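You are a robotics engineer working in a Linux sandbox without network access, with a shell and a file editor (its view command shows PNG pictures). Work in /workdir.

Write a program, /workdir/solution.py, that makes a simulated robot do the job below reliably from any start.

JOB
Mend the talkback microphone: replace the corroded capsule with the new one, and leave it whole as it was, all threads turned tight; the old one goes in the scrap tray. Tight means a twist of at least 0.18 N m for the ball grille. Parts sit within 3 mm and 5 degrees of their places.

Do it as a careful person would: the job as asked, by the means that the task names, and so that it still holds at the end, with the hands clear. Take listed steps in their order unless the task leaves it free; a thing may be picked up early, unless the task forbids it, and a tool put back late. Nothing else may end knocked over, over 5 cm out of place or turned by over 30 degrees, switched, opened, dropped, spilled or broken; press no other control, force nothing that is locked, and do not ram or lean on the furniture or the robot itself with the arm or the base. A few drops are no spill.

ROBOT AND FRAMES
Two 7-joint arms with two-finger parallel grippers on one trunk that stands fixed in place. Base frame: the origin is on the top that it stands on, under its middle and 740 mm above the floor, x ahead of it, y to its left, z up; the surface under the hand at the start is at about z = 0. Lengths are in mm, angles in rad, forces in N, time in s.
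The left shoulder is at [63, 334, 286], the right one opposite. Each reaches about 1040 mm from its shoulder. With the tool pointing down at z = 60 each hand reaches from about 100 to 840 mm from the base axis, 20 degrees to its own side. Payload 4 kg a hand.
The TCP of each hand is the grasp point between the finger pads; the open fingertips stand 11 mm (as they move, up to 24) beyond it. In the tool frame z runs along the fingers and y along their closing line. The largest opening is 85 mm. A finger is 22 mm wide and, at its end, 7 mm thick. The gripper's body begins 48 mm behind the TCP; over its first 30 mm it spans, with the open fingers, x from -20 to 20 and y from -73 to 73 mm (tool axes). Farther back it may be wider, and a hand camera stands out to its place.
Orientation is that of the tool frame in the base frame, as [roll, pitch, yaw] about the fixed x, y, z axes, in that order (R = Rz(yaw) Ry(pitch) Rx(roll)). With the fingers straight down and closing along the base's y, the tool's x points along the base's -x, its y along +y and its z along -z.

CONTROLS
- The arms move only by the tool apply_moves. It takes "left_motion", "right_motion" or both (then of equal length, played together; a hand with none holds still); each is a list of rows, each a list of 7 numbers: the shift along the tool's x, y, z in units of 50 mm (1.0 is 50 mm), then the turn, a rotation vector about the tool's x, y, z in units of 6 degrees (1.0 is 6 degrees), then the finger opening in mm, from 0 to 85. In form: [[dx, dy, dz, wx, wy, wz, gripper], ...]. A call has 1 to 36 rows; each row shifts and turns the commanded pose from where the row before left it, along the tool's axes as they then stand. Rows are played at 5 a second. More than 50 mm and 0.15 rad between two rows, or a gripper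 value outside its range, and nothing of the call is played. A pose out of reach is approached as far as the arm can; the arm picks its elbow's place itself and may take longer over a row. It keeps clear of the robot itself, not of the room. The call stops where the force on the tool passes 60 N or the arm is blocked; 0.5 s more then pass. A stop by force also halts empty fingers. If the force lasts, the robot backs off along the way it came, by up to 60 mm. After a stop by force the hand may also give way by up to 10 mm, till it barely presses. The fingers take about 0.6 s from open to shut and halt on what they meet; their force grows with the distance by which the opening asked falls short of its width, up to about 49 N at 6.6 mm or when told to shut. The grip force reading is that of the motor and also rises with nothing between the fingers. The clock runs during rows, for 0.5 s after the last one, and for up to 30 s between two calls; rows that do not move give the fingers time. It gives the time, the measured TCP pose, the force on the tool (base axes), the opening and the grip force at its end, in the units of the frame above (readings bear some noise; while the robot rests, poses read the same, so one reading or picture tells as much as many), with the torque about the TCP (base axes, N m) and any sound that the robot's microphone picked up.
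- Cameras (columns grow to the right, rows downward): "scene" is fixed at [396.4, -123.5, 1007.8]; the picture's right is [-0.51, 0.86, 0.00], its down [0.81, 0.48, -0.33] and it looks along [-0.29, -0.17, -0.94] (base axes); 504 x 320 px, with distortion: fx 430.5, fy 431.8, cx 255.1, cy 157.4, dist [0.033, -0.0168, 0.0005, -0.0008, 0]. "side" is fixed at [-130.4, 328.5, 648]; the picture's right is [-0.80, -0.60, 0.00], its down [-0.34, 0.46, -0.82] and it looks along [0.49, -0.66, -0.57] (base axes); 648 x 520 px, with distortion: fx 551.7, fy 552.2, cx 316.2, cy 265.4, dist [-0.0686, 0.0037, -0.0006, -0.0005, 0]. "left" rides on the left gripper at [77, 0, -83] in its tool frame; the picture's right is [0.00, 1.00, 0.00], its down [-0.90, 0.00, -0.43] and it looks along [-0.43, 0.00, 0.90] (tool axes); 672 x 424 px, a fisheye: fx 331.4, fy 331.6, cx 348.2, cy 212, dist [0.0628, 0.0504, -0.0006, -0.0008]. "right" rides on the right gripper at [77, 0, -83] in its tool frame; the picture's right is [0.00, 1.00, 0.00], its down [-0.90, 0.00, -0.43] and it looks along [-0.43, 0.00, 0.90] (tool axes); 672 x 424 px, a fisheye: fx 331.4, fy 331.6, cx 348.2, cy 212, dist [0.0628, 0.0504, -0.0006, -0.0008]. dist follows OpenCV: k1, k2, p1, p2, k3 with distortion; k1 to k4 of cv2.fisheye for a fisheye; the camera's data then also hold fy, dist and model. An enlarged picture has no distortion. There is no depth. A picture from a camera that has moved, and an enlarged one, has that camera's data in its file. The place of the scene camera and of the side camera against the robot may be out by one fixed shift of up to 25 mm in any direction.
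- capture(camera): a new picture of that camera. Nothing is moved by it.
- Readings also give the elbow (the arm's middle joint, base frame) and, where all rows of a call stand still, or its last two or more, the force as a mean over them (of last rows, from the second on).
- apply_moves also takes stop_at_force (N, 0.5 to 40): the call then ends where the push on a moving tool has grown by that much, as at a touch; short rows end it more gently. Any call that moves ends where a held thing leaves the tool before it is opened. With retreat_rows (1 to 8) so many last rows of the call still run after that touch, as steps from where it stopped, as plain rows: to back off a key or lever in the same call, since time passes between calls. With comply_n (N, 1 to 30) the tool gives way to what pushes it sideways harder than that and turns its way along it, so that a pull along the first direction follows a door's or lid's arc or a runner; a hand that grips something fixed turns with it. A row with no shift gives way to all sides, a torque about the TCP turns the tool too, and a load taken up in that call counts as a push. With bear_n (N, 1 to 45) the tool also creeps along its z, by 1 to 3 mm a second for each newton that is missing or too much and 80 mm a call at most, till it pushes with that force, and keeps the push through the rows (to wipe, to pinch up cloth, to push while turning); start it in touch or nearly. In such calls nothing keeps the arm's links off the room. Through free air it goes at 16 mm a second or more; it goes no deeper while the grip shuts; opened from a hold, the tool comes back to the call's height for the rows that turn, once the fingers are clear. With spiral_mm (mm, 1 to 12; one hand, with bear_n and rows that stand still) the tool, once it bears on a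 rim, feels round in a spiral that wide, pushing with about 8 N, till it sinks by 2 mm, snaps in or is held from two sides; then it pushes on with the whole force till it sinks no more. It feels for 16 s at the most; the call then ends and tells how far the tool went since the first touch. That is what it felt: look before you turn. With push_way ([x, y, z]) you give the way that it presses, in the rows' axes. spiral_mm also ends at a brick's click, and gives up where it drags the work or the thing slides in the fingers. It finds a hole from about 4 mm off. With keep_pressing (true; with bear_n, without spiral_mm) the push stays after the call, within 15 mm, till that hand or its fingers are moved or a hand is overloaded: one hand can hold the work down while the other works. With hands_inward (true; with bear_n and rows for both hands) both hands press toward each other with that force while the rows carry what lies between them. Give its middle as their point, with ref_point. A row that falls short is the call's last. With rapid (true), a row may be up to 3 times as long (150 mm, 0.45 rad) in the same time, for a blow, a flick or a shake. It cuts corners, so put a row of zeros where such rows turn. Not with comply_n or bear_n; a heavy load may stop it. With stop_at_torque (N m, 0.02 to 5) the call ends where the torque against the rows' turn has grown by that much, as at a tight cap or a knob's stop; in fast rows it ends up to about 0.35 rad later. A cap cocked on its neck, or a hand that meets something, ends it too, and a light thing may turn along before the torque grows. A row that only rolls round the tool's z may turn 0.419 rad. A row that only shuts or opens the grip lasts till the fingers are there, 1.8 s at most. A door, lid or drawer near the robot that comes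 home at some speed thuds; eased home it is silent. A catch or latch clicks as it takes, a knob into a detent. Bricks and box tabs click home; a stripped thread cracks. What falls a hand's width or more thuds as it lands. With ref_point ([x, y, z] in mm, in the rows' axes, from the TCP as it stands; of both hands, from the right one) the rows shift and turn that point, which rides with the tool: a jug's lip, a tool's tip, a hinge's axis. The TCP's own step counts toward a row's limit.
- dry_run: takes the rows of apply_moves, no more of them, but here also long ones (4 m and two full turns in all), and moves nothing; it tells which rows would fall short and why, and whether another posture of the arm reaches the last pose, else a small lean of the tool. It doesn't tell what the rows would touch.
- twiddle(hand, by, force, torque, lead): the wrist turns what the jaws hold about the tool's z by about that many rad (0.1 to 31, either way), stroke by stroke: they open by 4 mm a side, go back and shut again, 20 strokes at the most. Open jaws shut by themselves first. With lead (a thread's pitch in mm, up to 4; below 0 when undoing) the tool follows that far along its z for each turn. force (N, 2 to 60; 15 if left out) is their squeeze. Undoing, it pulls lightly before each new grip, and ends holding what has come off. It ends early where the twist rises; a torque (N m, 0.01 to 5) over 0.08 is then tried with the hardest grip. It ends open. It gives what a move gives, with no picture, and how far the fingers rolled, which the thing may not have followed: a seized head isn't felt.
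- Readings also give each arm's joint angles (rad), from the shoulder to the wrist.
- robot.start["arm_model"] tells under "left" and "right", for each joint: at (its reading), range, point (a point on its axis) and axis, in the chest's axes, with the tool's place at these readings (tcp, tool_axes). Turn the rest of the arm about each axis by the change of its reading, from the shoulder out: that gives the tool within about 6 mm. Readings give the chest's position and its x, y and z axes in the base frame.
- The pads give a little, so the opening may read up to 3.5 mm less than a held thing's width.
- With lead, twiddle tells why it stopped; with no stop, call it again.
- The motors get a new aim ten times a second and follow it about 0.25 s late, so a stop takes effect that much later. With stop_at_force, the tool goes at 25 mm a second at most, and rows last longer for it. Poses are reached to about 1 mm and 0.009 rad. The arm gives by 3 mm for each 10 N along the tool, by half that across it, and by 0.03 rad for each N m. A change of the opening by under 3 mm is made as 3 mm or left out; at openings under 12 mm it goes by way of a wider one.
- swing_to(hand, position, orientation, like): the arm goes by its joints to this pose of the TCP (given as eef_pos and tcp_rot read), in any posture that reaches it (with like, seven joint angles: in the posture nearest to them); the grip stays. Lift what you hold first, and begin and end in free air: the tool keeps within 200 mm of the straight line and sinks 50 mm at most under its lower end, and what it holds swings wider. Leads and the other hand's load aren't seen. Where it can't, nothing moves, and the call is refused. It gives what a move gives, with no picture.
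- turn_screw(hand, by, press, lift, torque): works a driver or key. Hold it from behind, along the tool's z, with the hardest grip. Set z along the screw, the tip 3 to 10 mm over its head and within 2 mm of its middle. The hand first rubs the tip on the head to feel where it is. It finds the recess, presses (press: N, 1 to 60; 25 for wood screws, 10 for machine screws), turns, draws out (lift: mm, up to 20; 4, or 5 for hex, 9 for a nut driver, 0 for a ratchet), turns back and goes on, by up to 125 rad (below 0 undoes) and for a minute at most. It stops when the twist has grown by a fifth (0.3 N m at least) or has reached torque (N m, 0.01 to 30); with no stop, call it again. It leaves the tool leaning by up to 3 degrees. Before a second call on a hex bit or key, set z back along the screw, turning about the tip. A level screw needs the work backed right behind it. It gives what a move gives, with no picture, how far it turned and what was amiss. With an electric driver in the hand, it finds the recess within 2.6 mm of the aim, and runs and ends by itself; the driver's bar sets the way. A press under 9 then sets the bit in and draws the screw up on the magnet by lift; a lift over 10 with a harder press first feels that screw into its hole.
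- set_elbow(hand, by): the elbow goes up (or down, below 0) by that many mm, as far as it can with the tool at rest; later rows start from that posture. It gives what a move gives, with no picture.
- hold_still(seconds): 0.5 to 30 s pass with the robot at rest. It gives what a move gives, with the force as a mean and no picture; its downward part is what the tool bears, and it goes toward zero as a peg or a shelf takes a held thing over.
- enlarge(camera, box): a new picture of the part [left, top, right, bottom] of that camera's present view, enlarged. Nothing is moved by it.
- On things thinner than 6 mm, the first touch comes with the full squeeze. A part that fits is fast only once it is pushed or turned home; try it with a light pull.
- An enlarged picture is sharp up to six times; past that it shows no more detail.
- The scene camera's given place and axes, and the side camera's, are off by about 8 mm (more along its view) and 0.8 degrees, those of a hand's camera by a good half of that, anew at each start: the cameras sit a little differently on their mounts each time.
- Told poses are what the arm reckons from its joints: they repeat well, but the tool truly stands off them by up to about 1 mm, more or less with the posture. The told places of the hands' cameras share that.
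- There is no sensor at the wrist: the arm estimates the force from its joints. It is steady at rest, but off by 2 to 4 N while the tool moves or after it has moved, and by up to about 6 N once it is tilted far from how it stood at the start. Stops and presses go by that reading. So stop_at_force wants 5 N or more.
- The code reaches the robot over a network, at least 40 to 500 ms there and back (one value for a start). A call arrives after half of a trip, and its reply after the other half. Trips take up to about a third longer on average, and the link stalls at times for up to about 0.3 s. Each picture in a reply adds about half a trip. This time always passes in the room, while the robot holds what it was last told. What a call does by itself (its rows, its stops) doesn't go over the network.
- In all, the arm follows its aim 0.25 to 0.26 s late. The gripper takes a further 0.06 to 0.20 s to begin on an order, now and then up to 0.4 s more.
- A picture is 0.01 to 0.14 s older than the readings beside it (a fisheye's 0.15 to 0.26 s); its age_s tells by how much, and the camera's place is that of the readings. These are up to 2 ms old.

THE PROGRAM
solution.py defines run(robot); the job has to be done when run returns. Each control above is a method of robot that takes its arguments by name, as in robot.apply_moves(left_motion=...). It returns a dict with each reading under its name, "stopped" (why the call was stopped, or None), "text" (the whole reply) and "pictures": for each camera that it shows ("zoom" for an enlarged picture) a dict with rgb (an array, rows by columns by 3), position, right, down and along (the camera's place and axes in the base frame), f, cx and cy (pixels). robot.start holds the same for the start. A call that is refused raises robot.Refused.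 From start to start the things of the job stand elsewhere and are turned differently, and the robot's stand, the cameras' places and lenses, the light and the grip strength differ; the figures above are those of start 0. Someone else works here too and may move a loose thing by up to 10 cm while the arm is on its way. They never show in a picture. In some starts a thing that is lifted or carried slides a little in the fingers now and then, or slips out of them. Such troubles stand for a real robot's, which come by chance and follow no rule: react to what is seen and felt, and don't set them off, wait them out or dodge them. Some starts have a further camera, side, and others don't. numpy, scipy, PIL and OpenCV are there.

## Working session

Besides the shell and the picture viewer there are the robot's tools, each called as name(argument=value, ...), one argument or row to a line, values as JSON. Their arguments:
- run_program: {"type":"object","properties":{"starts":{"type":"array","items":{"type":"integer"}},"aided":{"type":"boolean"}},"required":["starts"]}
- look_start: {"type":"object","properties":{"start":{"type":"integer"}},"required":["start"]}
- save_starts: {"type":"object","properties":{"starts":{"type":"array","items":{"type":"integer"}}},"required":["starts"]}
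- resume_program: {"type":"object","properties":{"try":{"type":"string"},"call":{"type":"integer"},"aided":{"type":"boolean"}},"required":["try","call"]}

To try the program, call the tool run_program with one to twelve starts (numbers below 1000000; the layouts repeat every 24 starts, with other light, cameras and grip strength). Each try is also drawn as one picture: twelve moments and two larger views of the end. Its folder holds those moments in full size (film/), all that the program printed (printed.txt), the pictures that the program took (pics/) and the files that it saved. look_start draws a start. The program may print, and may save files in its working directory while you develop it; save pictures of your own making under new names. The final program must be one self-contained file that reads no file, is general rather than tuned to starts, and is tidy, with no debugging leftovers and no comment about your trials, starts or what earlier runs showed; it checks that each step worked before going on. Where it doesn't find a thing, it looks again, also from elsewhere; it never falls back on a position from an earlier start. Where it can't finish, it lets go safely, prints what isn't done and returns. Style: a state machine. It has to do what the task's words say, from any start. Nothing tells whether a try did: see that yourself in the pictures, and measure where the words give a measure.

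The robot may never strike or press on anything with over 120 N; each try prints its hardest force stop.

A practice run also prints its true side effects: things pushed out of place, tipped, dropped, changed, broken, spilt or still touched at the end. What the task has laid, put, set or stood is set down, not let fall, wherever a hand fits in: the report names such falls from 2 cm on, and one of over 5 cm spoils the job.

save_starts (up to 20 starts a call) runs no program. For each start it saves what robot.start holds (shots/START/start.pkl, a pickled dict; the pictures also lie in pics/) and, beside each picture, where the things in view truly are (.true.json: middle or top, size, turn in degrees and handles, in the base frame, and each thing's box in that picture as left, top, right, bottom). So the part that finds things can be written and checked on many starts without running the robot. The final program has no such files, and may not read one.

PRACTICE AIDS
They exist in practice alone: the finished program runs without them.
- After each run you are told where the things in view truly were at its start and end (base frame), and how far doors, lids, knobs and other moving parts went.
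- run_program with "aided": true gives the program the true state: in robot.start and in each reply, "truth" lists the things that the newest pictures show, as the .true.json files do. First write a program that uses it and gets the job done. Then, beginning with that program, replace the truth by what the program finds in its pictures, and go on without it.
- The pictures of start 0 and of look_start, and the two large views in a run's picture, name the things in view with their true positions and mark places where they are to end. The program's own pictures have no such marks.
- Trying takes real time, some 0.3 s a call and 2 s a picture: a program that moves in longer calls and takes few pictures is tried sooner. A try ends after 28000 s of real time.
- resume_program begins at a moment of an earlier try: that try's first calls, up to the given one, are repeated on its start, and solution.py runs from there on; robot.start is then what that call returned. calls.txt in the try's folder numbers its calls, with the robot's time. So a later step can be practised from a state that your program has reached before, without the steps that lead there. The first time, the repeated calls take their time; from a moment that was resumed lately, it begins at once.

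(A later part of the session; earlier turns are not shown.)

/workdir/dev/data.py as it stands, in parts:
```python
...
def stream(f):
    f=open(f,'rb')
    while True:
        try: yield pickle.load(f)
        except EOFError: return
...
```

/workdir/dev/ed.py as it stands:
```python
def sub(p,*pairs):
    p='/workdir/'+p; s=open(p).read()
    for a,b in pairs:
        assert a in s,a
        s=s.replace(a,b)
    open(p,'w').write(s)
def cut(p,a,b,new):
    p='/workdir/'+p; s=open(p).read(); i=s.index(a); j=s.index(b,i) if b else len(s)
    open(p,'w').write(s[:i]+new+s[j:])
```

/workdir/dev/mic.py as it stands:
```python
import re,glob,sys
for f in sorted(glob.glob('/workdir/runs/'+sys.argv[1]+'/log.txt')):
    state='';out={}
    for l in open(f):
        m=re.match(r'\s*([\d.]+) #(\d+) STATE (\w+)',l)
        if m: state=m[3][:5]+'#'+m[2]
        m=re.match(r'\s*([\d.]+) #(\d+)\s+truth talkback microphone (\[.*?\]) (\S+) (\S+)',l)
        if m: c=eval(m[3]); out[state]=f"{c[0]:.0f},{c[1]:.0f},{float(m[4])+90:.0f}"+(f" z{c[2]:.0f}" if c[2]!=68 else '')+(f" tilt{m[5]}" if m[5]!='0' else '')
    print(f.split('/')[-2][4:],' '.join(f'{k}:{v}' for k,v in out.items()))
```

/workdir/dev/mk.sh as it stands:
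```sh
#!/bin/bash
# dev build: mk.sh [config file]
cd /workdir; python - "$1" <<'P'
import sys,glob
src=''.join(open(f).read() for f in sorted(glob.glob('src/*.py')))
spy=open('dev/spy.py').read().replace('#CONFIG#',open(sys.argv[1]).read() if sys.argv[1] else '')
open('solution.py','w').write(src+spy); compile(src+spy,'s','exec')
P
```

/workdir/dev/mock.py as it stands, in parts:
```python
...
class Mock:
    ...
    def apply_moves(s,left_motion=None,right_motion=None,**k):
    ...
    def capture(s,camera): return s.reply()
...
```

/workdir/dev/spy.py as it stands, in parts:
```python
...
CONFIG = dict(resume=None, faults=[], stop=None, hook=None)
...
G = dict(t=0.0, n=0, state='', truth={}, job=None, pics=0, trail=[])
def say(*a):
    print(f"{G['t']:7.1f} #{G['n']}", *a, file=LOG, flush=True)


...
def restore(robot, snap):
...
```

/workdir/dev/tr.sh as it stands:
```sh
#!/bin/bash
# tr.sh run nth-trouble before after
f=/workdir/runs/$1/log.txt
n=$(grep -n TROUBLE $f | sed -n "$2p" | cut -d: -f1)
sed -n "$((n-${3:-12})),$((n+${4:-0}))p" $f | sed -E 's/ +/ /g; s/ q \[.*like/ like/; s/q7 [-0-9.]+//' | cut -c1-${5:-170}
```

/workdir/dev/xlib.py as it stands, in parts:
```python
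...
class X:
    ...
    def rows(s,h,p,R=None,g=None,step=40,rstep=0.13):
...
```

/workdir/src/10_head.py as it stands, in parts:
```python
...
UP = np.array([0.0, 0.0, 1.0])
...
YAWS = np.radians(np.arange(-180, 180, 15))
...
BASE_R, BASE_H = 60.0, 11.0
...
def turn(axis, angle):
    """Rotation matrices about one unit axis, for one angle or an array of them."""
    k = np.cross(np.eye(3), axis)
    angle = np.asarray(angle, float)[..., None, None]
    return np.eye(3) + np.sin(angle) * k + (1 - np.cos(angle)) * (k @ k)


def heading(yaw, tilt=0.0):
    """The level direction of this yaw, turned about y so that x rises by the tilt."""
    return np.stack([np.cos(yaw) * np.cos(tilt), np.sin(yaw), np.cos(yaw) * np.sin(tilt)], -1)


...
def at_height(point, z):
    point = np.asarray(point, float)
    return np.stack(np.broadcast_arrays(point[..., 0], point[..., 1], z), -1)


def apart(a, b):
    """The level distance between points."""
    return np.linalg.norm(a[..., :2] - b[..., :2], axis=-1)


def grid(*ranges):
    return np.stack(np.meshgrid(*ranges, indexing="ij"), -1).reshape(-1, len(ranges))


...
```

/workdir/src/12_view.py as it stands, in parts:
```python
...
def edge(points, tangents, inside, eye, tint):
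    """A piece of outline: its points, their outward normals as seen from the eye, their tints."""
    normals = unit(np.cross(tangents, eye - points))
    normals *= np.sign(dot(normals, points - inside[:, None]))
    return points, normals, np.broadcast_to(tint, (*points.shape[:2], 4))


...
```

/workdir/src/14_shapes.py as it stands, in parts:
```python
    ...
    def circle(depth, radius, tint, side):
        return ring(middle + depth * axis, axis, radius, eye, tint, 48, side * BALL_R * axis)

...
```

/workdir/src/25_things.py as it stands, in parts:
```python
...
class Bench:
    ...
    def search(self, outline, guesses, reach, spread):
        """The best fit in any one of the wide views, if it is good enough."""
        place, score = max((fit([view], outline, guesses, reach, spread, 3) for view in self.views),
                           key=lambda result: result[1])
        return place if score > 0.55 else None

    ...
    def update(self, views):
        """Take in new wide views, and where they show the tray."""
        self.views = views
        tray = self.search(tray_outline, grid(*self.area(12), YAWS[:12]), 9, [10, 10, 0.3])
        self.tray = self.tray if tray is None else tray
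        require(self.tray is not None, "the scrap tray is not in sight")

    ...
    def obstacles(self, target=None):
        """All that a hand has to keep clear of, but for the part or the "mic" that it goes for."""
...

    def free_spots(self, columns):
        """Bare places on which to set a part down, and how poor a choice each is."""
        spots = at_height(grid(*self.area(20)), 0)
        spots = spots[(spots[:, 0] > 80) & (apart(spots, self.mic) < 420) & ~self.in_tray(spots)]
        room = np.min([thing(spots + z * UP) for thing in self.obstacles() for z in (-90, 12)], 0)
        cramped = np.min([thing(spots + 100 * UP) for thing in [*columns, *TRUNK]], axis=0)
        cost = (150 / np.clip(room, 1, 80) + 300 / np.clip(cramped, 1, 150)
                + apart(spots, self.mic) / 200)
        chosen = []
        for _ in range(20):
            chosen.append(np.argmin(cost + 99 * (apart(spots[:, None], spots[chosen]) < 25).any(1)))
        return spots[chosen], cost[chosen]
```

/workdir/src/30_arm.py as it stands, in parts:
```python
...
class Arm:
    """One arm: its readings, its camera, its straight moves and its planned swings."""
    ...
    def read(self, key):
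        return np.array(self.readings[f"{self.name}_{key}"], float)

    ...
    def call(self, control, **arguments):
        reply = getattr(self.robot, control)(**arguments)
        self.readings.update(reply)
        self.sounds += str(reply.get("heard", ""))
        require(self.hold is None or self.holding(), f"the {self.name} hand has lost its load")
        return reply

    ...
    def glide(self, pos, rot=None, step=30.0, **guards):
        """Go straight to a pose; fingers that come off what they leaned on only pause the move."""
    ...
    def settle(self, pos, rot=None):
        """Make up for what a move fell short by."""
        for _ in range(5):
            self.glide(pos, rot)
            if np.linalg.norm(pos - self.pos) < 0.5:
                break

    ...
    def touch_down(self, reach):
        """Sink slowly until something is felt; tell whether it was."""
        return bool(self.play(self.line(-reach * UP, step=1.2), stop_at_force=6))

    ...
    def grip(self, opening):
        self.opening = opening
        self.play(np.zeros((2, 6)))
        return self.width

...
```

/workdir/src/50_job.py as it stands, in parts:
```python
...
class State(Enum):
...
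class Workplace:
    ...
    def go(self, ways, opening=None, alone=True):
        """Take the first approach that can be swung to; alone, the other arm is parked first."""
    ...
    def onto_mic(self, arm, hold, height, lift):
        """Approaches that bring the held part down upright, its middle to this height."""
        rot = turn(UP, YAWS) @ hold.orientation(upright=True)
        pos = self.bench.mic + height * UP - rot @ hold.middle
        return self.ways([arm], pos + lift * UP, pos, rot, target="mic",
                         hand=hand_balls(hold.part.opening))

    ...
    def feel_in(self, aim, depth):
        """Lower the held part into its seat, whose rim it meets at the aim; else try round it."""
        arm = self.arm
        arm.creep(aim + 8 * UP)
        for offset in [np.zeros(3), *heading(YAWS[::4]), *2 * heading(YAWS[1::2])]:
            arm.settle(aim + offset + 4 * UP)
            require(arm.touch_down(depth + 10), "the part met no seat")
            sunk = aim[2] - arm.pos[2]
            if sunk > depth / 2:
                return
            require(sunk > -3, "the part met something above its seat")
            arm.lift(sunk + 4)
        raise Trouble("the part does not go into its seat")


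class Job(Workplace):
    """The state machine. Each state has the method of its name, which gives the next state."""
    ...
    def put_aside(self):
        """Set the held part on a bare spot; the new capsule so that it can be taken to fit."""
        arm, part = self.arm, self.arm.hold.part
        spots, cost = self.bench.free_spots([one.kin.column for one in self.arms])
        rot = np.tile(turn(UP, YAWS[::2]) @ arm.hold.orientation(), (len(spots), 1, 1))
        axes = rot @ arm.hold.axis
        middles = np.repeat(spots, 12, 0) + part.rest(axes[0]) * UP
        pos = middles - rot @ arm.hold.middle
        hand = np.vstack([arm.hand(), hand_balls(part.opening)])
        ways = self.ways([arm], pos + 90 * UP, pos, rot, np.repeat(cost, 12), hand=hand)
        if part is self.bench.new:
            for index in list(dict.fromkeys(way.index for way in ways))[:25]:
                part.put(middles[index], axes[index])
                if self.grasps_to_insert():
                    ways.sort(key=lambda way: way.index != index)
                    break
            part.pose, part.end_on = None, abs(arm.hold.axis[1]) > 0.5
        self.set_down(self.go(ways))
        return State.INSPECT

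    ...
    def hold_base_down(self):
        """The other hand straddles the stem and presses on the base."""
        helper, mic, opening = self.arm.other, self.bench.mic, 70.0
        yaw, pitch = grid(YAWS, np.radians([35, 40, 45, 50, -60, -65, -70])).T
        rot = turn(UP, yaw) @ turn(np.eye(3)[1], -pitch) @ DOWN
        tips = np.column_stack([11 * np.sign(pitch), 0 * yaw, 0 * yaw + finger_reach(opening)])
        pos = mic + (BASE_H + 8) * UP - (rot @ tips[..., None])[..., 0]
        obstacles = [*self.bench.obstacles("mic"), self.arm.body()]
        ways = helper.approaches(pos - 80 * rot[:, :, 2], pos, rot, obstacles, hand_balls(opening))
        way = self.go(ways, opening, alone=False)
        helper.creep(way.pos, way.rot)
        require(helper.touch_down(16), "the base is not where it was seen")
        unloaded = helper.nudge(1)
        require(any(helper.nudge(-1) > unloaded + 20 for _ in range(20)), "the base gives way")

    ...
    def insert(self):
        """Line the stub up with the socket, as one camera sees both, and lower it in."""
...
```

```bash
cd /workdir; python dev/mic.py '025*'; grep -c "leaflet \[" runs/025_*/log.txt | tr '\n' ' ' | sed 's/runs.025_start//g; s/.log.txt//g'; echo; dev/tr.sh 025_start88 2 14 6 190
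```

```text
start53 :255,250,0 PULL#161:255,249,0
start55 :205,200,0
start56 SURVE#0:255,250,0 COVER#376:255,249,0
start58 :205,200,0 TIGHT#406:203,205,-13
start60 :255,250,0 UNSCR#75:257,250,2 PULL#161:257,250,2 TIGHT#357:256,251,0
start61 :255,250,0 PULL#168:255,249,0 TIGHT#399:255,250,0
start63 :255,250,0 TIGHT#372:255,252,-10
start65 :255,250,0 PULL#168:255,250,0 PULL#218:255,249,0 TIGHT#510:257,250,-13
start78 SURVE#0:205,200,0
start88 :255,250,0 UNSCR#76:256,250,1
start90 :255,250,0
start91 :255,250,0 PULL#159:255,250,0 TIGHT#520:253,252,-3
53:1 55:1 56:1 58:1 60:1 61:1 63:1 65:1 78:1 88:2 90:1 91:1 
 667.5 #383 fit <genexpr> tray_outline [76] [205.57 59.22 -1.77] score 0.94 cpu 0.6
 667.5 #383 fit discover ball_outline [75, 77] [ 8.36 184.86 28.6 0. -1.57] score 0.95 cpu 0.0
 667.5 #383 fit measure grille_outline [75, 77] [ 8.34 184.87 28.6 -0.01 -1.59] score 0.95 cpu 3.0
 667.5 #383 go pick_up 910 [('r', 1.4), ('r', 1.5), ('r', 1.5)]
 674.2 #384 r rows2 [0. 0. 0.] 0.00 g75 -> [ 10. 184.6 250.1] F [-1.18 2.67 -0.65] Tz -0.22 w 74.9  el 640 
 676.4 #385 r swing -> [ 8.7 184.6 114.9] F [-0.3 0.9 2.5] Tz -0.03 w 74.9 like 0.04 
 677.6 #387 fit measure grille_outline [78] [ 9.05 184.8 28.6 -0. -1.57] score 0.99 cpu 0.0
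 679.0 #388 r rows1 [-0.38 0.31 0.3 ] -0.00 g75 -> [ 9.6 185.5 115.1] F [-0.1 1.3 1.8] Tz -0.11 w 74.9  el 612 
 683.1 #389 r rows17 [ 0.27 -0.75 80.5 ] 0.01 g75 -> [ 9.6 184.6 34.3] F [-0.7 0.6 1.6] Tz -0.13 w 74.9  el 576 
 684.3 #391 fit measure grille_outline [79] [ 8.64 184.74 28.59 -0. -1.57] score 0.96 cpu 0.0
 686.7 #392 r rows2 [0. 0. 0.] 0.00 g0 -> [ 9.8 185.1 34.8] F [-0.96 0.73 2.09] Tz -0.13 w 51.5  el 576 
 686.7 #392 truth ball grille [10.0, 186.0, 28.0] -55.0 0
 688.6 #393 r rows6 [ 1.35 -0.31 -79.8 ] 0.00 g0 -> [ 8.2 184.2 113.1] F [-1.3 1.9 -0.1] Tz -0.06 w 0.0  el 612 stopped in row 6 (right hand): the held thing left the tool; the commanded pos
 688.6 #393 truth ball grille [-151.0, 272.0, -184.0] -7.0 78
 688.6 #393 TROUBLE the right hand has lost its load
 688.6 #393 STATE RECOVER mic [254.95 250.14 0. ]
 692.4 #394 truth ball grille [-134.0, -105.0, -713.0] 133.0 115
 696.1 #395 truth ball grille [-155.0, -83.0, -713.0] 104.0 123
 696.1 #395 STATE INSPECT mic [254.95 250.14 0. ]
 696.1 #395 go over_mic 1649 [('r', 2.2), ('r', 2.4), ('r', 2.4)]
 698.5 #396 r rows2 [0. 0. 0.] 0.00 g85 -> [ 8.4 184.3 113. ] F [-1.38 1.69 -0.34] Tz -0.07 w 85.1  el 612 
```

```bash
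cd /workdir; cat dev/carry.py; python dev/carry.py '02[015]*'
```

```text
import re,glob,sys,numpy as np
for f in sorted(glob.glob('/workdir/runs/'+sys.argv[1]+'/log.txt')):
    out=[];ep={};state='';truth={}
    L=open(f).read().split('\n')
    for i,l in enumerate(L):
        m=re.match(r'\s*([\d.]+) #(\d+)\s+truth (.*?) \[(.*?)\]',l)
        if m: truth[m[3]]=np.array(eval(m[4])); continue
        m=re.match(r'\s*([\d.]+) #(\d+) STATE (\w+)',l)
        if m: state=m[3]; continue
        m=re.match(r'\s*([\d.]+) #(\d+)\s+([lr]) (swing|rows\d+ .*? g(\d+)) -> \[(.*?)\].* w ([\d.]+)',l)
        if not m: continue
        t,h,p,w=float(m[1]),m[3],np.array(m[6].split(),float),float(m[7])
        for k in L[i+1:i+5]:
            mm=re.match(r'\s*([\d.]+) #(\d+)\s+truth (.*?) \[(.*?)\]',k)
            if mm and mm[2]==m[2]: truth[mm[3]]=np.array(eval(mm[4]))
        shut=m[5]=='0' if m[5] else h in ep
        if h in ep:
            e=ep[h]; e['path']+=np.linalg.norm(p-e['p']); e['p']=p; d=np.linalg.norm(truth[e['name']]-p)
            if e['t0'] is None and e['path']>12: e['t0']=t-1.5; e['d']=d
            if 'left the tool' in l or (shut and w<10): e['ev'].append(f"LOST@{t-(e['t0'] or t):.0f}s/{e['path']:.0f}mm z{p[2]:.0f}"); shut=False
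            elif shut and e['t0'] and abs(d-e['d'])>2.5: e['ev'].append(f"slide{d-e['d']:.0f}@{t-e['t0']:.0f}s/{e['path']:.0f}"); e['d']=d
            if not shut:
                if e['t0']: out.append(f"{e['name'][:4]} {t-e['t0']:.0f}s/{e['path']:.0f}mm"+(' <'+' '.join(e['ev'])+'>' if e['ev'] else ''))
                del ep[h]
        elif shut and w>15:
            name=min((k for k in truth if 'capsule' in k and 'board' not in k or 'grille' in k),key=lambda k:np.linalg.norm(truth[k]-p)+(100 if ('grille' in k)!=(w>45) else 0))
            ep[h]=dict(name=name,p=p,path=0,t0=None,ev=[])
    print(f.split('/')[-2],'; '.join(out))
020_start48 ball 16s/420mm; corr 22s/417mm; new  17s/1060mm <LOST@17s/1060mm z116>
020_start50 ball 19s/505mm; corr 20s/422mm
020_start52 ball 19s/389mm; corr 21s/423mm; new  16s/274mm
020_start54 ball 18s/372mm; corr 19s/430mm; new  30s/571mm; ball 22s/346mm
020_start57 ball 2s/70mm <LOST@2s/70mm z236>; ball 17s/367mm; corr 18s/424mm <slide3@13s/408>; new  48s/774mm; new  34s/800mm <LOST@34s/800mm z112>; new  26s/855mm; ball 19s/345mm; ball 9s/80mm <LOST@9s/80mm z236>
020_start59 ball 16s/378mm; corr 21s/434mm
020_start62 ball 17s/364mm; corr 27s/364mm; new  27s/460mm; ball 51s/457mm
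020_start64 ball 16s/385mm; corr 19s/424mm
020_start66 ball 16s/371mm; corr 19s/423mm; new  27s/491mm; ball 18s/362mm
020_start67 ball 17s/390mm; corr 19s/426mm; new  13s/267mm
020_start69 ball 17s/390mm; corr 19s/416mm
020_start70 ball 15s/383mm; corr 19s/429mm; new  15s/304mm
021_start48 ball 17s/385mm; corr 19s/413mm; new  14s/254mm; new  29s/468mm; ball 44s/411mm
021_start50 ball 4s/15mm; ball 16s/491mm; corr 21s/423mm; new  28s/399mm; ball 24s/482mm
021_start52 ball 17s/361mm; corr 21s/420mm; new  16s/273mm; new  33s/1078mm; ball 25s/340mm
021_start57 ball 15s/411mm; corr 20s/425mm; new  28s/379mm; ball 156s/849mm
021_start59 ball 17s/375mm; corr 21s/434mm; new  32s/322mm; ball 56s/448mm
021_start62 ball 15s/363mm; corr 28s/428mm; new  25s/497mm; ball 26s/371mm
021_start69 ball 15s/368mm; corr 19s/421mm; new  29s/499mm; ball 63s/1008mm; ball 20s/520mm; ball 2s/15mm; ball 5s/15mm; ball 7s/20mm; ball 6s/16mm; ball 8s/17mm
021_start70 ball 2s/71mm <LOST@2s/71mm z236>; ball 18s/371mm; corr 20s/432mm; new  24s/349mm; ball 21s/349mm
021_start73 ball 15s/378mm; corr 19s/433mm; new  63s/488mm; ball 2s/68mm <LOST@2s/68mm z98>; ball 40s/499mm
021_start75 ball 16s/357mm; corr 19s/431mm; new  36s/647mm; ball 74s/473mm
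025_start53 ball 15s/355mm; corr 19s/419mm; new  26s/468mm; ball 52s/420mm
025_start55 ball 19s/355mm; corr 19s/427mm; new  29s/499mm; ball 22s/326mm
025_start56 ball 17s/363mm; corr 21s/424mm; new  27s/455mm; ball 27s/498mm
025_start58 ball 18s/352mm; corr 20s/428mm; new  20s/712mm; new  33s/543mm; ball 22s/336mm
025_start60 ball 16s/369mm; corr 20s/423mm; new  25s/455mm; ball 24s/343mm
025_start61 ball 16s/361mm; corr 28s/433mm; new  20s/438mm; ball 18s/351mm
025_start63 ball 16s/373mm; corr 20s/424mm; new  25s/489mm; ball 42s/413mm
025_start65 ball 17s/374mm; corr 21s/430mm; new  14s/252mm; new  24s/504mm; ball 23s/407mm
025_start78 ball 16s/350mm; corr 19s/428mm; new  17s/647mm; new  35s/1044mm; ball 39s/371mm
025_start88 ball 18s/561mm; corr 20s/424mm; new  27s/463mm; ball 2s/78mm <LOST@2s/78mm z113>
025_start90 ball 16s/404mm; corr 21s/421mm; new  24s/453mm; ball 96s/541mm
025_start91 ball 15s/370mm; corr 27s/429mm; new  13s/268mm; new  28s/490mm; ball 27s/348mm
```

```bash
cd /workdir; cat > dev/snap.py <<'P'
import sys,types,glob,pickle,os; sys.path.insert(0,'/workdir/dev')
from data import *
def build():
    m=types.ModuleType('S'); sys.modules['S']=m; here=os.getcwd(); os.makedirs('/tmp/sn',exist_ok=True); os.chdir('/tmp/sn')
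    exec(compile(''.join(open(f).read() for f in sorted(glob.glob('/workdir/src/*.py')))+open('/workdir/dev/spy.py').read(),'S','exec'),m.__dict__); os.chdir(here); return m
def jobs(S,pat,state,first=True):
    for f in sorted(glob.glob('/workdir/runs/'+pat+'/snaps.pkl')):
        model=None
        for s in stream(f):
            model=model or s['readings'].get('arm_model')
            if s['state']==state:
                s['readings'].setdefault('arm_model',model)
                yield f.split('/')[-2],s,S.restore(types.SimpleNamespace(Refused=Exception),s)
                if first: break
P
cat > dev/t_spot.py <<'P'
import sys; sys.path.insert(0,'dev')
from snap import *
S=build(); ims=[]
for name,s,job in jobs(S,sys.argv[1],'PUT_ASIDE'):
    b=job.bench; spots,cost=b.free_spots([a.kin.column for a in job.arms])
    print(name[4:],b.mic[:2].round(),' '.join(f'({p[0]:.0f},{p[1]:.0f}){c:.1f}' for p,c in zip(spots[:5],cost)))
    if name[9:] in sys.argv[2:]:
        xs,ys=np.arange(-100,520,2.),np.arange(-300,800,2.)+b.mic[1]-250; P=S.at_height(S.grid(xs,ys),12)
        d=np.min([t(P) for t in [*b.obstacles(),*S.TRUNK,*[a.kin.column for a in job.arms]]],0).reshape(len(xs),len(ys))
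        im=cv2.cvtColor(np.uint8(np.where(d<=0,0,np.clip(120+2*d,0,255))),cv2.COLOR_GRAY2BGR)
        for k,p in enumerate(spots): cv2.circle(im,(int((p[1]-ys[0])/2),int((p[0]+100)/2)),4,(0,0,255) if k<3 else (255,0,0),-1)
        ims.append(im[::-1,::-1])
if ims: cv2.imwrite('v/a.png',np.vstack([np.hstack(ims[i:i+2]) for i in range(0,len(ims),2)]))
P
python dev/t_spot.py '025*' 88 78 53 91; grep -h "truth ball grille" runs/025_start88/log.txt | awk '$0~/28.0\]|29.0\]/' | cut -c9-70
```

```text
start53 [255. 250.] (120,540)5.5 (100,160)5.5 (100,520)5.5 (140,180)5.5 (160,580)5.6
start55 [205. 199.] (120,540)5.6 (100,560)5.8 (120,580)5.8 (100,140)5.9 (100,520)5.9
start56 [255. 249.] (140,180)5.3 (120,520)5.5 (100,540)5.5 (380,-40)5.5 (120,560)5.6
start58 [205. 201.] (120,540)5.6 (100,520)5.7 (100,560)5.7 (100,140)5.8 (120,580)5.8
start60 [256. 250.] (120,520)5.4 (140,180)5.5 (100,540)5.5 (340,-40)5.5 (120,560)5.6
start61 [255. 250.] (140,180)5.3 (120,520)5.4 (120,160)5.5 (100,540)5.5 (120,560)5.6
start63 [256. 250.] (120,180)5.4 (340,-40)5.4 (120,520)5.5 (140,160)5.5 (100,540)5.5
start65 [255. 250.] (140,180)5.3 (140,520)5.3 (120,540)5.5 (140,560)5.5 (100,160)5.5
start78 [205. 200.] (120,540)5.6 (100,560)5.8 (120,580)5.8 (100,140)5.8 (100,520)5.9
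start88 [254. 250.] (140,520)5.3 (100,160)5.4 (340,-40)5.4 (380,-40)5.5 (120,540)5.5
start90 [255. 250.] (120,160)5.2 (360,-40)5.4 (120,540)5.5 (140,560)5.5 (100,520)5.5
start91 [255. 250.] (380,-40)5.5 (120,540)5.5 (140,560)5.5 (360,-20)5.5 (100,520)5.5
#142       truth ball grille [252.0, 249.0, 229.0] -34.0 0
#148       truth ball grille [100.0, 160.0, 28.0] -54.0 0
#341       truth ball grille [9.0, 185.0, 28.0] -55.0 0
#392       truth ball grille [10.0, 186.0, 28.0] -55.0 0
```

View /workdir/v/a.png

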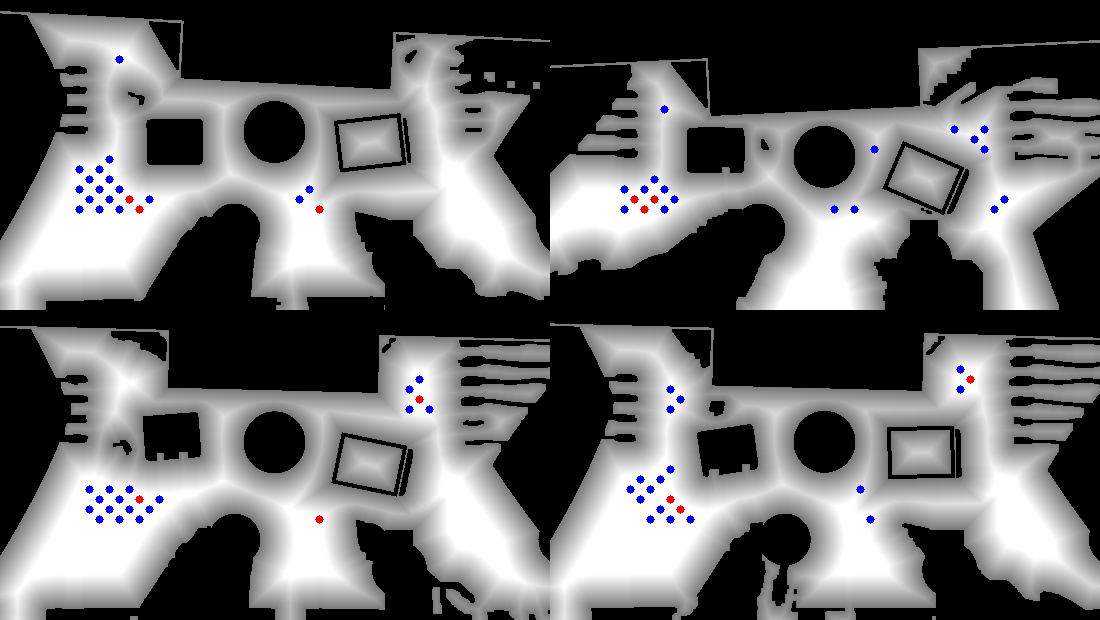

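```bash
cd /workdir; grep "STATE FETCH_GRILLE" runs/025_start88/log.txt runs/021_start73/log.txt; dev/tr.sh 021_start73 3 3 6 130 | grep -i "ball\|TROUB"; cat > dev/c1.py <<'P'
def gentle(self, part):
    self.grip(part.width - 2); print('grip', self.width, self.read('finger_force'))
Arm.clasp = gentle
def hook(job, state):
    if state is State.FETCH_GRILLE:
        try: Job_fetch(job)
        except Trouble as e: print(e)
        print('after', job.arm.width, job.arm.read('finger_force'))
        for _ in range(3):
            job.arm.robot.hold_still(seconds=1); job.arm.robot.capture(camera='scene'); t = G['truth']['ball grille']; print(t['centre'], t['tilt'])
        raise Halt
Job_fetch = Job.fetch_grille
import os
CONFIG.update(resume=('025_start88', int(os.popen("grep 'STATE FETCH_GRILLE' /workdir/runs/025_start88/log.txt | tail -1").read().split()[1][1:])), hook=hook)
P
sed -i '/^import os/d; s/int(os.popen.*\[1:\]))/NCALL)/' dev/c1.py; N=$(grep 'STATE FETCH_GRILLE' runs/025_start88/log.txt | tail -1 | awk '{print substr($2,2)}'); sed -i "s/NCALL/$N/" dev/c1.py; tail -1 dev/c1.py; dev/mk.sh dev/c1.py
```

```text
runs/025_start88/log.txt:  534.4 #309 STATE FETCH_GRILLE mic [254.89 249.95   0.  ]
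runs/025_start88/log.txt:  635.5 #366 STATE FETCH_GRILLE mic [254.95 250.14   0.  ]
runs/021_start73/log.txt:  578.4 #388 STATE FETCH_GRILLE mic [251.69 250.62   0.  ]
runs/021_start73/log.txt:  645.7 #430 STATE FETCH_GRILLE mic [251.93 250.48   0.  ]
runs/021_start73/log.txt:  799.0 #523 STATE FETCH_GRILLE mic [253.38 250.02   0.  ]
 612.8 #404 truth ball grille [52.0, 241.0, 28.0] 43.0 0
 613.9 #406 TROUBLE the ball grille is no longer in its place
CONFIG.update(resume=('025_start88', 366), hook=hook)
```

resume_program(
  try="025_start88",
  call=366,
  aided=true,
)

```text
start 88: the program ran to its end; ended at 691 s after 33 calls; force stops 0; side effects: mr grille is still touched; picture: runs/026_start88/film.png
truly, at the start (base frame, mm): new capsule middle [241.0, 551.0, 12.0], turned -153.0 degrees; ball grille middle [255.0, 250.0, 156.0], turned -90.0 degrees; scrap top [211.0, 59.0, 4.0], turned -101.0 degrees; maple block middle [660.0, -40.0, 135.0], turned 90.0 degrees; blue patch plug middle [380.0, -136.0, 7.0], turned 2.0 degrees; blue patch plug middle [340.0, -136.0, 7.0], turned 2.0 degrees; purple patch plug middle [420.0, -136.0, 7.0], turned 2.0 degrees; yellow patch plug middle [300.0, -136.0, 7.0], turned 2.0 degrees; purple patch plug middle [460.0, -136.0, 7.0], turned 2.0 degrees; microphone leaflet middle [428.0, 293.0, 143.0], turned -91.0 degrees; scrap tray middle [211.0, 59.0, 13.0], turned -101.0 degrees; yellow patch plug middle [260.0, -136.0, 7.0], turned 2.0 degrees; middle fret middle [565.0, 300.0, 146.0], slid to 0.0 (shut 0.0, open 2.0); capsule board middle [266.0, 453.0, 7.0], turned -85.0 degrees; guitar neck middle [565.0, 300.0, 133.0], turned 90.0 degrees; talkback microphone middle [255.0, 250.0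, 68.0], turned -90.0 degrees
truly, at the end (base frame, mm): new capsule middle [256.0, 250.0, 146.0], turned 74.0 degrees; ball grille middle [9.0, 185.0, 106.0], turned -56.0 degrees; corroded capsule middle [211.0, 61.0, 21.0], turned -94.0 degrees; scrap top [211.0, 59.0, 4.0], turned -101.0 degrees; scrap tray middle [211.0, 59.0, 13.0], turned -101.0 degrees; talkback microphone middle [256.0, 250.0, 68.0], turned -89.0 degrees; capsule board middle [266.0, 453.0, 7.0], turned -85.0 degrees; microphone leaflet middle [428.0, 293.0, 143.0], turned -91.0 degrees; yellow patch plug middle [260.0, -136.0, 7.0], turned 2.0 degrees; red patch plug middle [260.0, 635.0, 7.0], turned -178.0 degrees
truly, parts that move: middle fret slides from 0 (shut) to 2 (open) mm: 0 at the start, 0 to 0 on the way, 0 at the end; fret press lever turns from 0 (shut) to 100 (open) degrees: -0 at the start, -0 to -0 on the way, -0 at the end
grip 51.2 4.0
after 51.2 4.4
[9.0, 185.0, 106.0] 0
[9.0, 185.0, 106.0] 0
[9.0, 185.0, 106.0] 0
fetch_grille
```

```bash
cd /workdir; dev/tr.sh 021_start73 4 4 12 130 | grep -i "ball\|TROUB"; awk '/STATE FETCH_GRILLE/{n++} n==2' runs/021_start73/log.txt | grep -E "truth ball|TROUB|STATE" | cut -c9-90 | head -14
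```

```text
 715.1 #463 truth ball grille [40.0, 228.0, 28.0] 50.0 0
 715.1 #463 TROUBLE the right hand has lost its load
#430 STATE FETCH_GRILLE mic [251.93 250.48   0.  ]
#463       truth ball grille [40.0, 228.0, 28.0] 50.0 0
#463 TROUBLE the right hand has lost its load
#463 STATE RECOVER mic [251.93 250.48   0.  ]
#466 STATE INSPECT mic [251.93 250.48   0.  ]
#506 STATE INSPECT mic [253.34 250.37   0.  ]
```

```bash
cd /workdir; python - <<'P'
import sys; sys.path.insert(0,'dev')
from ed import *
sub('src/25_things.py',('''    def free_spots(self, columns):
        """Bare places on which to set a part down, and how poor a choice each is."""''','''    def free_spots(self, part, columns):
        """Bare places for the part, and how poor each is; a round one stays off the rear edge."""'''),
('''                + apart(spots, self.mic) / 200)''','''                + apart(spots, self.mic) / 200 + part.ROUND * np.maximum(350 - spots[:, 0], 0) / 80)'''))
sub('src/50_job.py',('free_spots([one','free_spots(part, [one'))
sub('dev/t_spot.py',('free_spots([','free_spots(b.grille,['),("spots[:5]","spots[:4]"))
P
python dev/t_spot.py '02[015]*' 48 78 53 75 | awk '!s[$1]++'; dev/tr.sh 025_start65 1 7 1 170 | grep -v truth
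```

```text
start48 [ 254. -250.] (400,-80)5.8 (380,-20)6.0 (400,-40)6.0 (380,-60)6.3
start50 [255. 251.] (360,-20)5.3 (340,0)5.7 (340,-40)5.9 (380,-40)5.9
start52 [255. 251.] (380,540)5.4 (360,560)5.7 (400,520)5.7 (360,500)5.8
start54 [205. 200.] (340,-60)5.7 (300,-60)6.2 (360,-40)6.3 (280,-80)6.4
start57 [255. 251.] (360,-40)5.9 (340,20)6.1 (380,-60)6.2 (340,-20)6.3
start59 [255. 251.] (380,540)5.5 (360,520)5.7 (360,560)5.9 (400,560)5.9
start62 [254. 250.] (360,540)5.4 (380,520)5.9 (400,540)5.9 (380,560)5.9
start64 [256. 250.] (340,-20)5.4 (360,0)5.7 (380,-20)5.7 (340,20)5.8
start66 [255. 250.] (360,540)5.5 (360,-20)5.8 (380,560)6.0 (340,560)6.1
start67 [255. 249.] (360,-40)5.7 (340,540)5.9 (360,560)5.9 (320,560)6.2
start69 [256. 251.] (360,560)6.1 (340,-40)6.4 (380,540)6.5 (320,560)7.0
start70 [255. 249.] (360,540)5.6 (360,-20)5.7 (320,-40)5.7 (400,-20)6.0
start73 [256. 250.] (340,-40)5.5 (360,540)5.7 (320,-20)5.9 (300,-40)6.0
start75 [255. 150.] (360,-100)5.2 (400,-100)5.4 (380,-120)5.4 (380,-80)5.4
start53 [255. 250.] (400,560)5.9 (420,540)6.2 (420,580)6.3 (400,520)6.4
start55 [205. 199.] (340,520)6.7 (260,-120)7.4 (380,540)7.5 (360,500)8.0
start56 [255. 249.] (380,-40)5.5 (360,-20)5.9 (400,560)5.9 (360,-60)6.0
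start58 [205. 201.] (340,520)6.6 (300,500)6.8 (280,520)7.2 (280,-120)7.5
start60 [256. 250.] (360,-40)5.6 (360,560)5.9 (320,-40)6.1 (380,-20)6.1
start61 [255. 250.] (400,560)5.9 (360,-60)6.2 (380,540)6.4 (340,500)6.6
start63 [256. 250.] (360,-40)5.5 (340,-20)5.7 (360,540)5.8 (320,-40)5.8
start65 [255. 250.] (360,540)5.8 (340,560)6.1 (380,560)6.1 (380,520)6.6
start78 [205. 200.] (320,520)6.9 (260,-60)7.2 (300,500)7.3 (260,-100)7.3
start88 [254. 250.] (360,-40)5.4 (320,-40)5.8 (400,-40)5.9 (360,560)5.9
start90 [255. 250.] (360,-40)5.4 (360,540)5.8 (380,560)5.9 (340,-20)6.0
start91 [255. 250.] (380,-40)5.5 (360,-20)5.5 (360,560)5.9 (400,-20)5.9
 331.3 #189 go hold_base_down 66 [('l', 4.5), ('l', 4.5), ('l', 4.6)]
 333.1 #190 l rows2 [0. 0. 0.] 0.00 g70 -> [130. 679.9 430. ] F [-0.51 0.21 0.3 ] Tz 0.13 w 70.5  el 704 
 336.8 #191 l swing -> [228.3 607.4 252.4] F [0. 0.9 1.3] Tz 0.35 w 70.5 like 0.02 
 340.5 #192 l swing -> [272. 473. 135.] F [-0.9 -0.2 1.5] Tz 0.46 w 70.5 like 0.01 
 344.1 #193 l swing -> [254.5 336.4 62.5] F [1. 0.7 1.5] Tz 0.18 w 70.5 like 0.04 
 348.4 #194 l rows16 [-0.37 -0.21 79.51] 0.00 g70 -> [255.4 264.1 36.6] F [ 0. -0.7 4.5] Tz 0.35 w 70.5  el 425 stopped in row 16 (left hand): the force on the tool chang
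 348.4 #194 TROUBLE the left arm was stopped: stopped in row 16 (left hand): the force on the tool changed by as much as was asked; the commanded pose now lies on the row
 348.4 #194 STATE RECOVER mic [254.73 250.09 0. ]Traceback (most recent call last):
  File "/workdir/dev/t_spot.py", line 13, in <module>
    if ims: cv2.imwrite('v/a.png',np.vstack([np.hstack(ims[i:i+2]) for i in range(0,len(ims),2)]))
                                  ~~~~~~~~~^^^^^^^^^^^^^^^^^^^^^^^^^^^^^^^^^^^^^^^^^^^^^^^^^^^^^^
    return _nx.concatenate(arrs, 0, dtype=dtype, casting=casting)
           ~~~~~~~~~~~~~~~^^^^^^^^^^^^^^^^^^^^^^^^^^^^^^^^^^^^^^^
ValueError: all the input array dimensions except for the concatenation axis must match exactly, but along dimension 1, the array at index 0 has size 1100 and the array at index 2 has size 550
```

View /workdir/v/a.png

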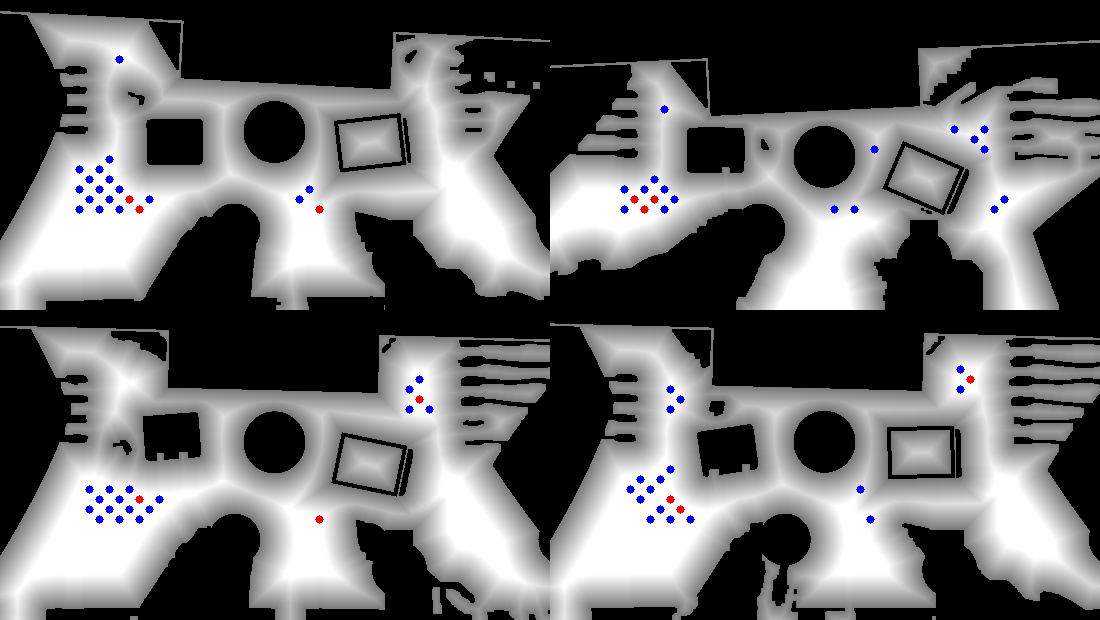

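```bash
cd /workdir; python - <<'P'
import sys; sys.path.insert(0,'dev')
from ed import *
cut('src/25_things.py','        cost = (150 / np.clip(room','        chosen = []','''        cost = 150 / np.clip(room, 1, 80) + 300 / np.clip(cramped, 1, 150)
        if part.ROUND:
            cost += apart(spots, self.tray) / 200 + np.abs(spots[:, 0] - self.mic[0] - 70) / 80
        else:
            cost += apart(spots, self.mic) / 200
''')
sub('src/50_job.py',('(BASE_H + 8) * UP','(BASE_H + 14) * UP'),('helper.touch_down(16)','helper.touch_down(22)'))
P
python dev/t_spot.py '02[015]*' | awk '!s[$1]++' | cut -c6-62 | paste - - ; for r in 53 90 63 78; do echo $r $(awk '/STATE COVER/{p=1} /STATE INSPECT/{p=0} p' runs/025_start$r/log.txt | grep -c "force on the tool"); done; grep -h "fit cover" runs/025_start90/log.txt | cut -c9-; awk '/STATE COVER/{p=1} /STATE INSPECT/{p=0} p' runs/025_start90/log.txt | grep "truth ball" | sed -n '3,7p;$p' | cut -c9-
```

```text
48 [ 254. -250.] (260,-580)6.1 (220,-600)6.2 (200,-580)6.	50 [255. 251.] (340,0)5.1 (360,-20)5.1 (340,-40)5.2 (320,
52 [255. 251.] (320,-60)5.6 (340,-40)5.7 (280,-60)6.3 (26	54 [205. 200.] (280,-80)4.8 (300,-60)5.2 (260,-60)5.3 (26
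57 [255. 251.] (340,0)5.5 (320,-60)5.5 (360,-40)5.6 (340,	59 [255. 251.] (340,-60)5.6 (300,-80)5.9 (360,-40)6.1 (38
62 [254. 250.] (320,-60)5.5 (280,-80)6.4 (240,-80)6.7 (36	64 [256. 250.] (340,-20)4.8 (320,-40)4.9 (320,0)5.0 (340,
66 [255. 250.] (340,-20)5.2 (380,-20)5.9 (320,-40)5.9 (36	67 [255. 249.] (360,-40)5.4 (340,0)5.7 (320,-60)5.8 (280,
69 [256. 251.] (340,-40)5.6 (320,-60)5.9 (260,-80)6.5 (22	70 [255. 249.] (320,-40)4.7 (280,-60)5.3 (340,-20)5.3 (34
73 [256. 250.] (320,-40)4.7 (300,-20)5.1 (340,-20)5.2 (28	75 [255. 150.] (340,-80)5.0 (360,-100)5.1 (340,-120)5.1 (
53 [255. 250.] (320,-60)5.5 (300,-80)6.0 (340,-40)6.4 (26	55 [205. 199.] (260,-120)5.5 (280,-100)6.7 (240,-140)6.9 
56 [255. 249.] (320,-60)5.2 (380,-40)5.6 (340,-40)5.6 (36	58 [205. 201.] (260,-120)5.8 (280,-100)5.9 (280,-40)6.5 (
60 [256. 250.] (340,-40)5.0 (300,-60)5.2 (360,-20)5.8 (32	61 [255. 250.] (320,-60)5.6 (360,-60)5.9 (280,-80)5.9 (34
63 [256. 250.] (320,-40)4.7 (340,-20)5.0 (360,-40)5.2 (30	65 [255. 250.] (320,-60)5.6 (280,-60)6.0 (300,-40)6.0 (34
78 [205. 200.] (260,-60)5.5 (260,-100)5.6 (240,-120)5.8 (	88 [254. 250.] (320,-40)4.8 (360,-40)5.2 (340,-20)5.3 (34
90 [255. 250.] (360,-40)5.1 (340,-20)5.3 (340,-60)5.4 (30	91 [255. 250.] (360,-20)5.3 (380,-40)5.4 (340,0)5.6 (320,
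53 7
90 13
63 4
78 4
#389     fit cover grille_outline [77] [257.41 250.47 224.53  -0.    -1.57] score 0.36 cpu 0.4
#380       truth ball grille [255.0, 251.0, 225.0] -25.0 0
#381       truth ball grille [256.0, 250.0, 224.0] -26.0 0
#382       truth ball grille [255.0, 250.0, 224.0] -26.0 0
#384       truth ball grille [256.0, 251.0, 224.0] -26.0 1
#385       truth ball grille [256.0, 250.0, 225.0] -25.0 0
#450       truth ball grille [255.0, 250.0, 159.0] -25.0 0
```

```bash
cd /workdir; cat > dev/feel.py <<'P'
import re,glob,sys,numpy as np
np.set_printoptions(precision=1,suppress=True,sign=' ')
for f in sorted(glob.glob('/workdir/runs/'+sys.argv[1]+'/log.txt')):
    state='';T=[];last=None;fits=[]
    for l in open(f):
        m=re.match(r'\s*([\d.]+) #(\d+) STATE (\w+)',l)
        if m:
            if state==sys.argv[2] and T:
                T=np.array(T); print(f.split('/')[-2][1:3],f.split('start')[1][:3].strip('/'),h,len(T),'last-first',(T[-1]-T[0]),'misses at',np.sort(np.linalg.norm(T[:-1,:2]-T[-1,:2],axis=1))[:5],*fits)
            state=m[3];T=[];fits=[]
        m=re.search(r'fit (cover|insert|see_base) .*score (\S+)',l)
        if m: fits.append(m[2])
        m=re.match(r'\s*([\d.]+) #(\d+)\s+([lr]) rows.*-> \[(.*?)\]',l)
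        if m and 'force on the tool' in l: T.append(np.array(m[4].split(),float)); h=m[3]
P
python dev/feel.py '025*' COVER; python dev/feel.py '025*' INSERT
```

```text
25 53 r 7 last-first [-1.4  0.7 -5. ] misses at [ 0.6  1.6  1.7  2.   2.2] 0.81 0.81
25 55 r 1 last-first [ 0.  0.  0.] misses at [] 0.80 0.57
25 56 r 1 last-first [ 0.  0.  0.] misses at [] 0.78 0.60
25 58 r 1 last-first [ 0.  0.  0.] misses at [] 0.78 0.69
25 60 r 1 last-first [ 0.  0.  0.] misses at [] 0.80 0.57
25 61 r 1 last-first [ 0.  0.  0.] misses at [] 0.82 0.62
25 63 r 4 last-first [ 0.8 -1.3 -5.1] misses at [ 1.5  2.3  3.1] 0.76 0.59
25 65 r 1 last-first [ 0.  0.  0.] misses at [] 0.79 0.51
25 78 r 4 last-first [ 1.  -1.  -4.8] misses at [ 1.4  1.5  2. ] 0.84 0.50
25 90 r 13 last-first [ 1.8  0.  -5. ] misses at [ 1.3  1.7  1.7  1.8  1.8] 0.79 0.36
25 91 r 1 last-first [ 0.  0.  0.] misses at [] 0.77 0.62
25 53 l 1 last-first [ 0.  0.  0.] misses at [] 0.96 1.00
25 55 l 1 last-first [ 0.  0.  0.] misses at [] 0.79 1.00
25 56 l 1 last-first [ 0.  0.  0.] misses at [] 0.87 0.62
25 58 r 1 last-first [ 0.  0.  0.] misses at [] 0.83 1.00
25 60 l 1 last-first [ 0.  0.  0.] misses at [] 0.93 0.83
25 61 l 1 last-first [ 0.  0.  0.] misses at [] 0.92 1.00
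25 63 l 1 last-first [ 0.  0.  0.] misses at [] 0.87 1.00
25 65 l 1 last-first [ 0.  0.  0.] misses at [] 0.89 1.00
25 78 r 1 last-first [ 0.  0.  0.] misses at [] 0.77 1.00
25 88 l 1 last-first [ 0.  0.  0.] misses at [] 0.88 1.00
25 90 l 1 last-first [ 0.  0.  0.] misses at [] 0.88 1.00
25 91 l 1 last-first [ 0.  0.  0.] misses at [] 0.89 1.00
```

```bash
cd /workdir; python - <<'P'
import sys; sys.path.insert(0,'dev')
from ed import *
sub('src/50_job.py',('''        for offset in [np.zeros(3), *heading(YAWS[::4]), *2 * heading(YAWS[1::2])]:
            arm.settle(aim + offset + 4 * UP)''','''        for step in range(25):
            arm.settle(aim + 0.75 * math.sqrt(step) * heading(2.4 * step) + 4 * UP)'''),
('''        """Lower the held part into its seat, whose rim it meets at the aim; else try round it."""''',
'''        """Lower the held part into the seat whose rim is at the aim, trying along a spiral."""'''))
P
cat > dev/c_fault.py <<'P'
def drop(arm):
    say('FAULT drop', arm.pos); key = arm.name + '_motion'
    arm.robot.apply_moves(**{key: [[0] * 6 + [min(85, arm.width + 14)]] * 3})
    arm.call('apply_moves', **{key: [[0] * 6 + [0]] * 2})


def hook(job, state):
    if 'rng' not in G:
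        G['rng'] = rng = np.random.default_rng(int(abs(job.arms[0].pos).sum() * 10))
        G['plan'] = {rng.choice(['SCRAP', 'INSERT', 'INSERT']), rng.choice(['PUT_ASIDE', 'COVER', 'COVER'])}
    if state.name in G['plan']:
        G['plan'].remove(state.name); arm, rng, b = job.arm, G['rng'], job.bench
        if state in (State.SCRAP, State.PUT_ASIDE):
            arm.glide(arm.pos + rng.uniform(0.2, 1.2) * at_height(b.tray - b.mic, 0) + [rng.uniform(0, 70), 0, 0])
        elif rng.random() < 0.5:
            job.go(job.onto_mic(arm, arm.hold, 150, 45 if state is State.INSERT else 75))
            arm.glide(arm.pos + [*rng.uniform(-15, 15, 2), 0])
        elif state is State.COVER:
            arm.glide(arm.pos + 40 * UP, turn(heading(rng.uniform(0, 7)), 0.3) @ arm.rot)
        drop(arm)
CONFIG.update(hook=hook, cap=1700)
P
dev/mk.sh dev/c_fault.py
```

```text
(no output)
```

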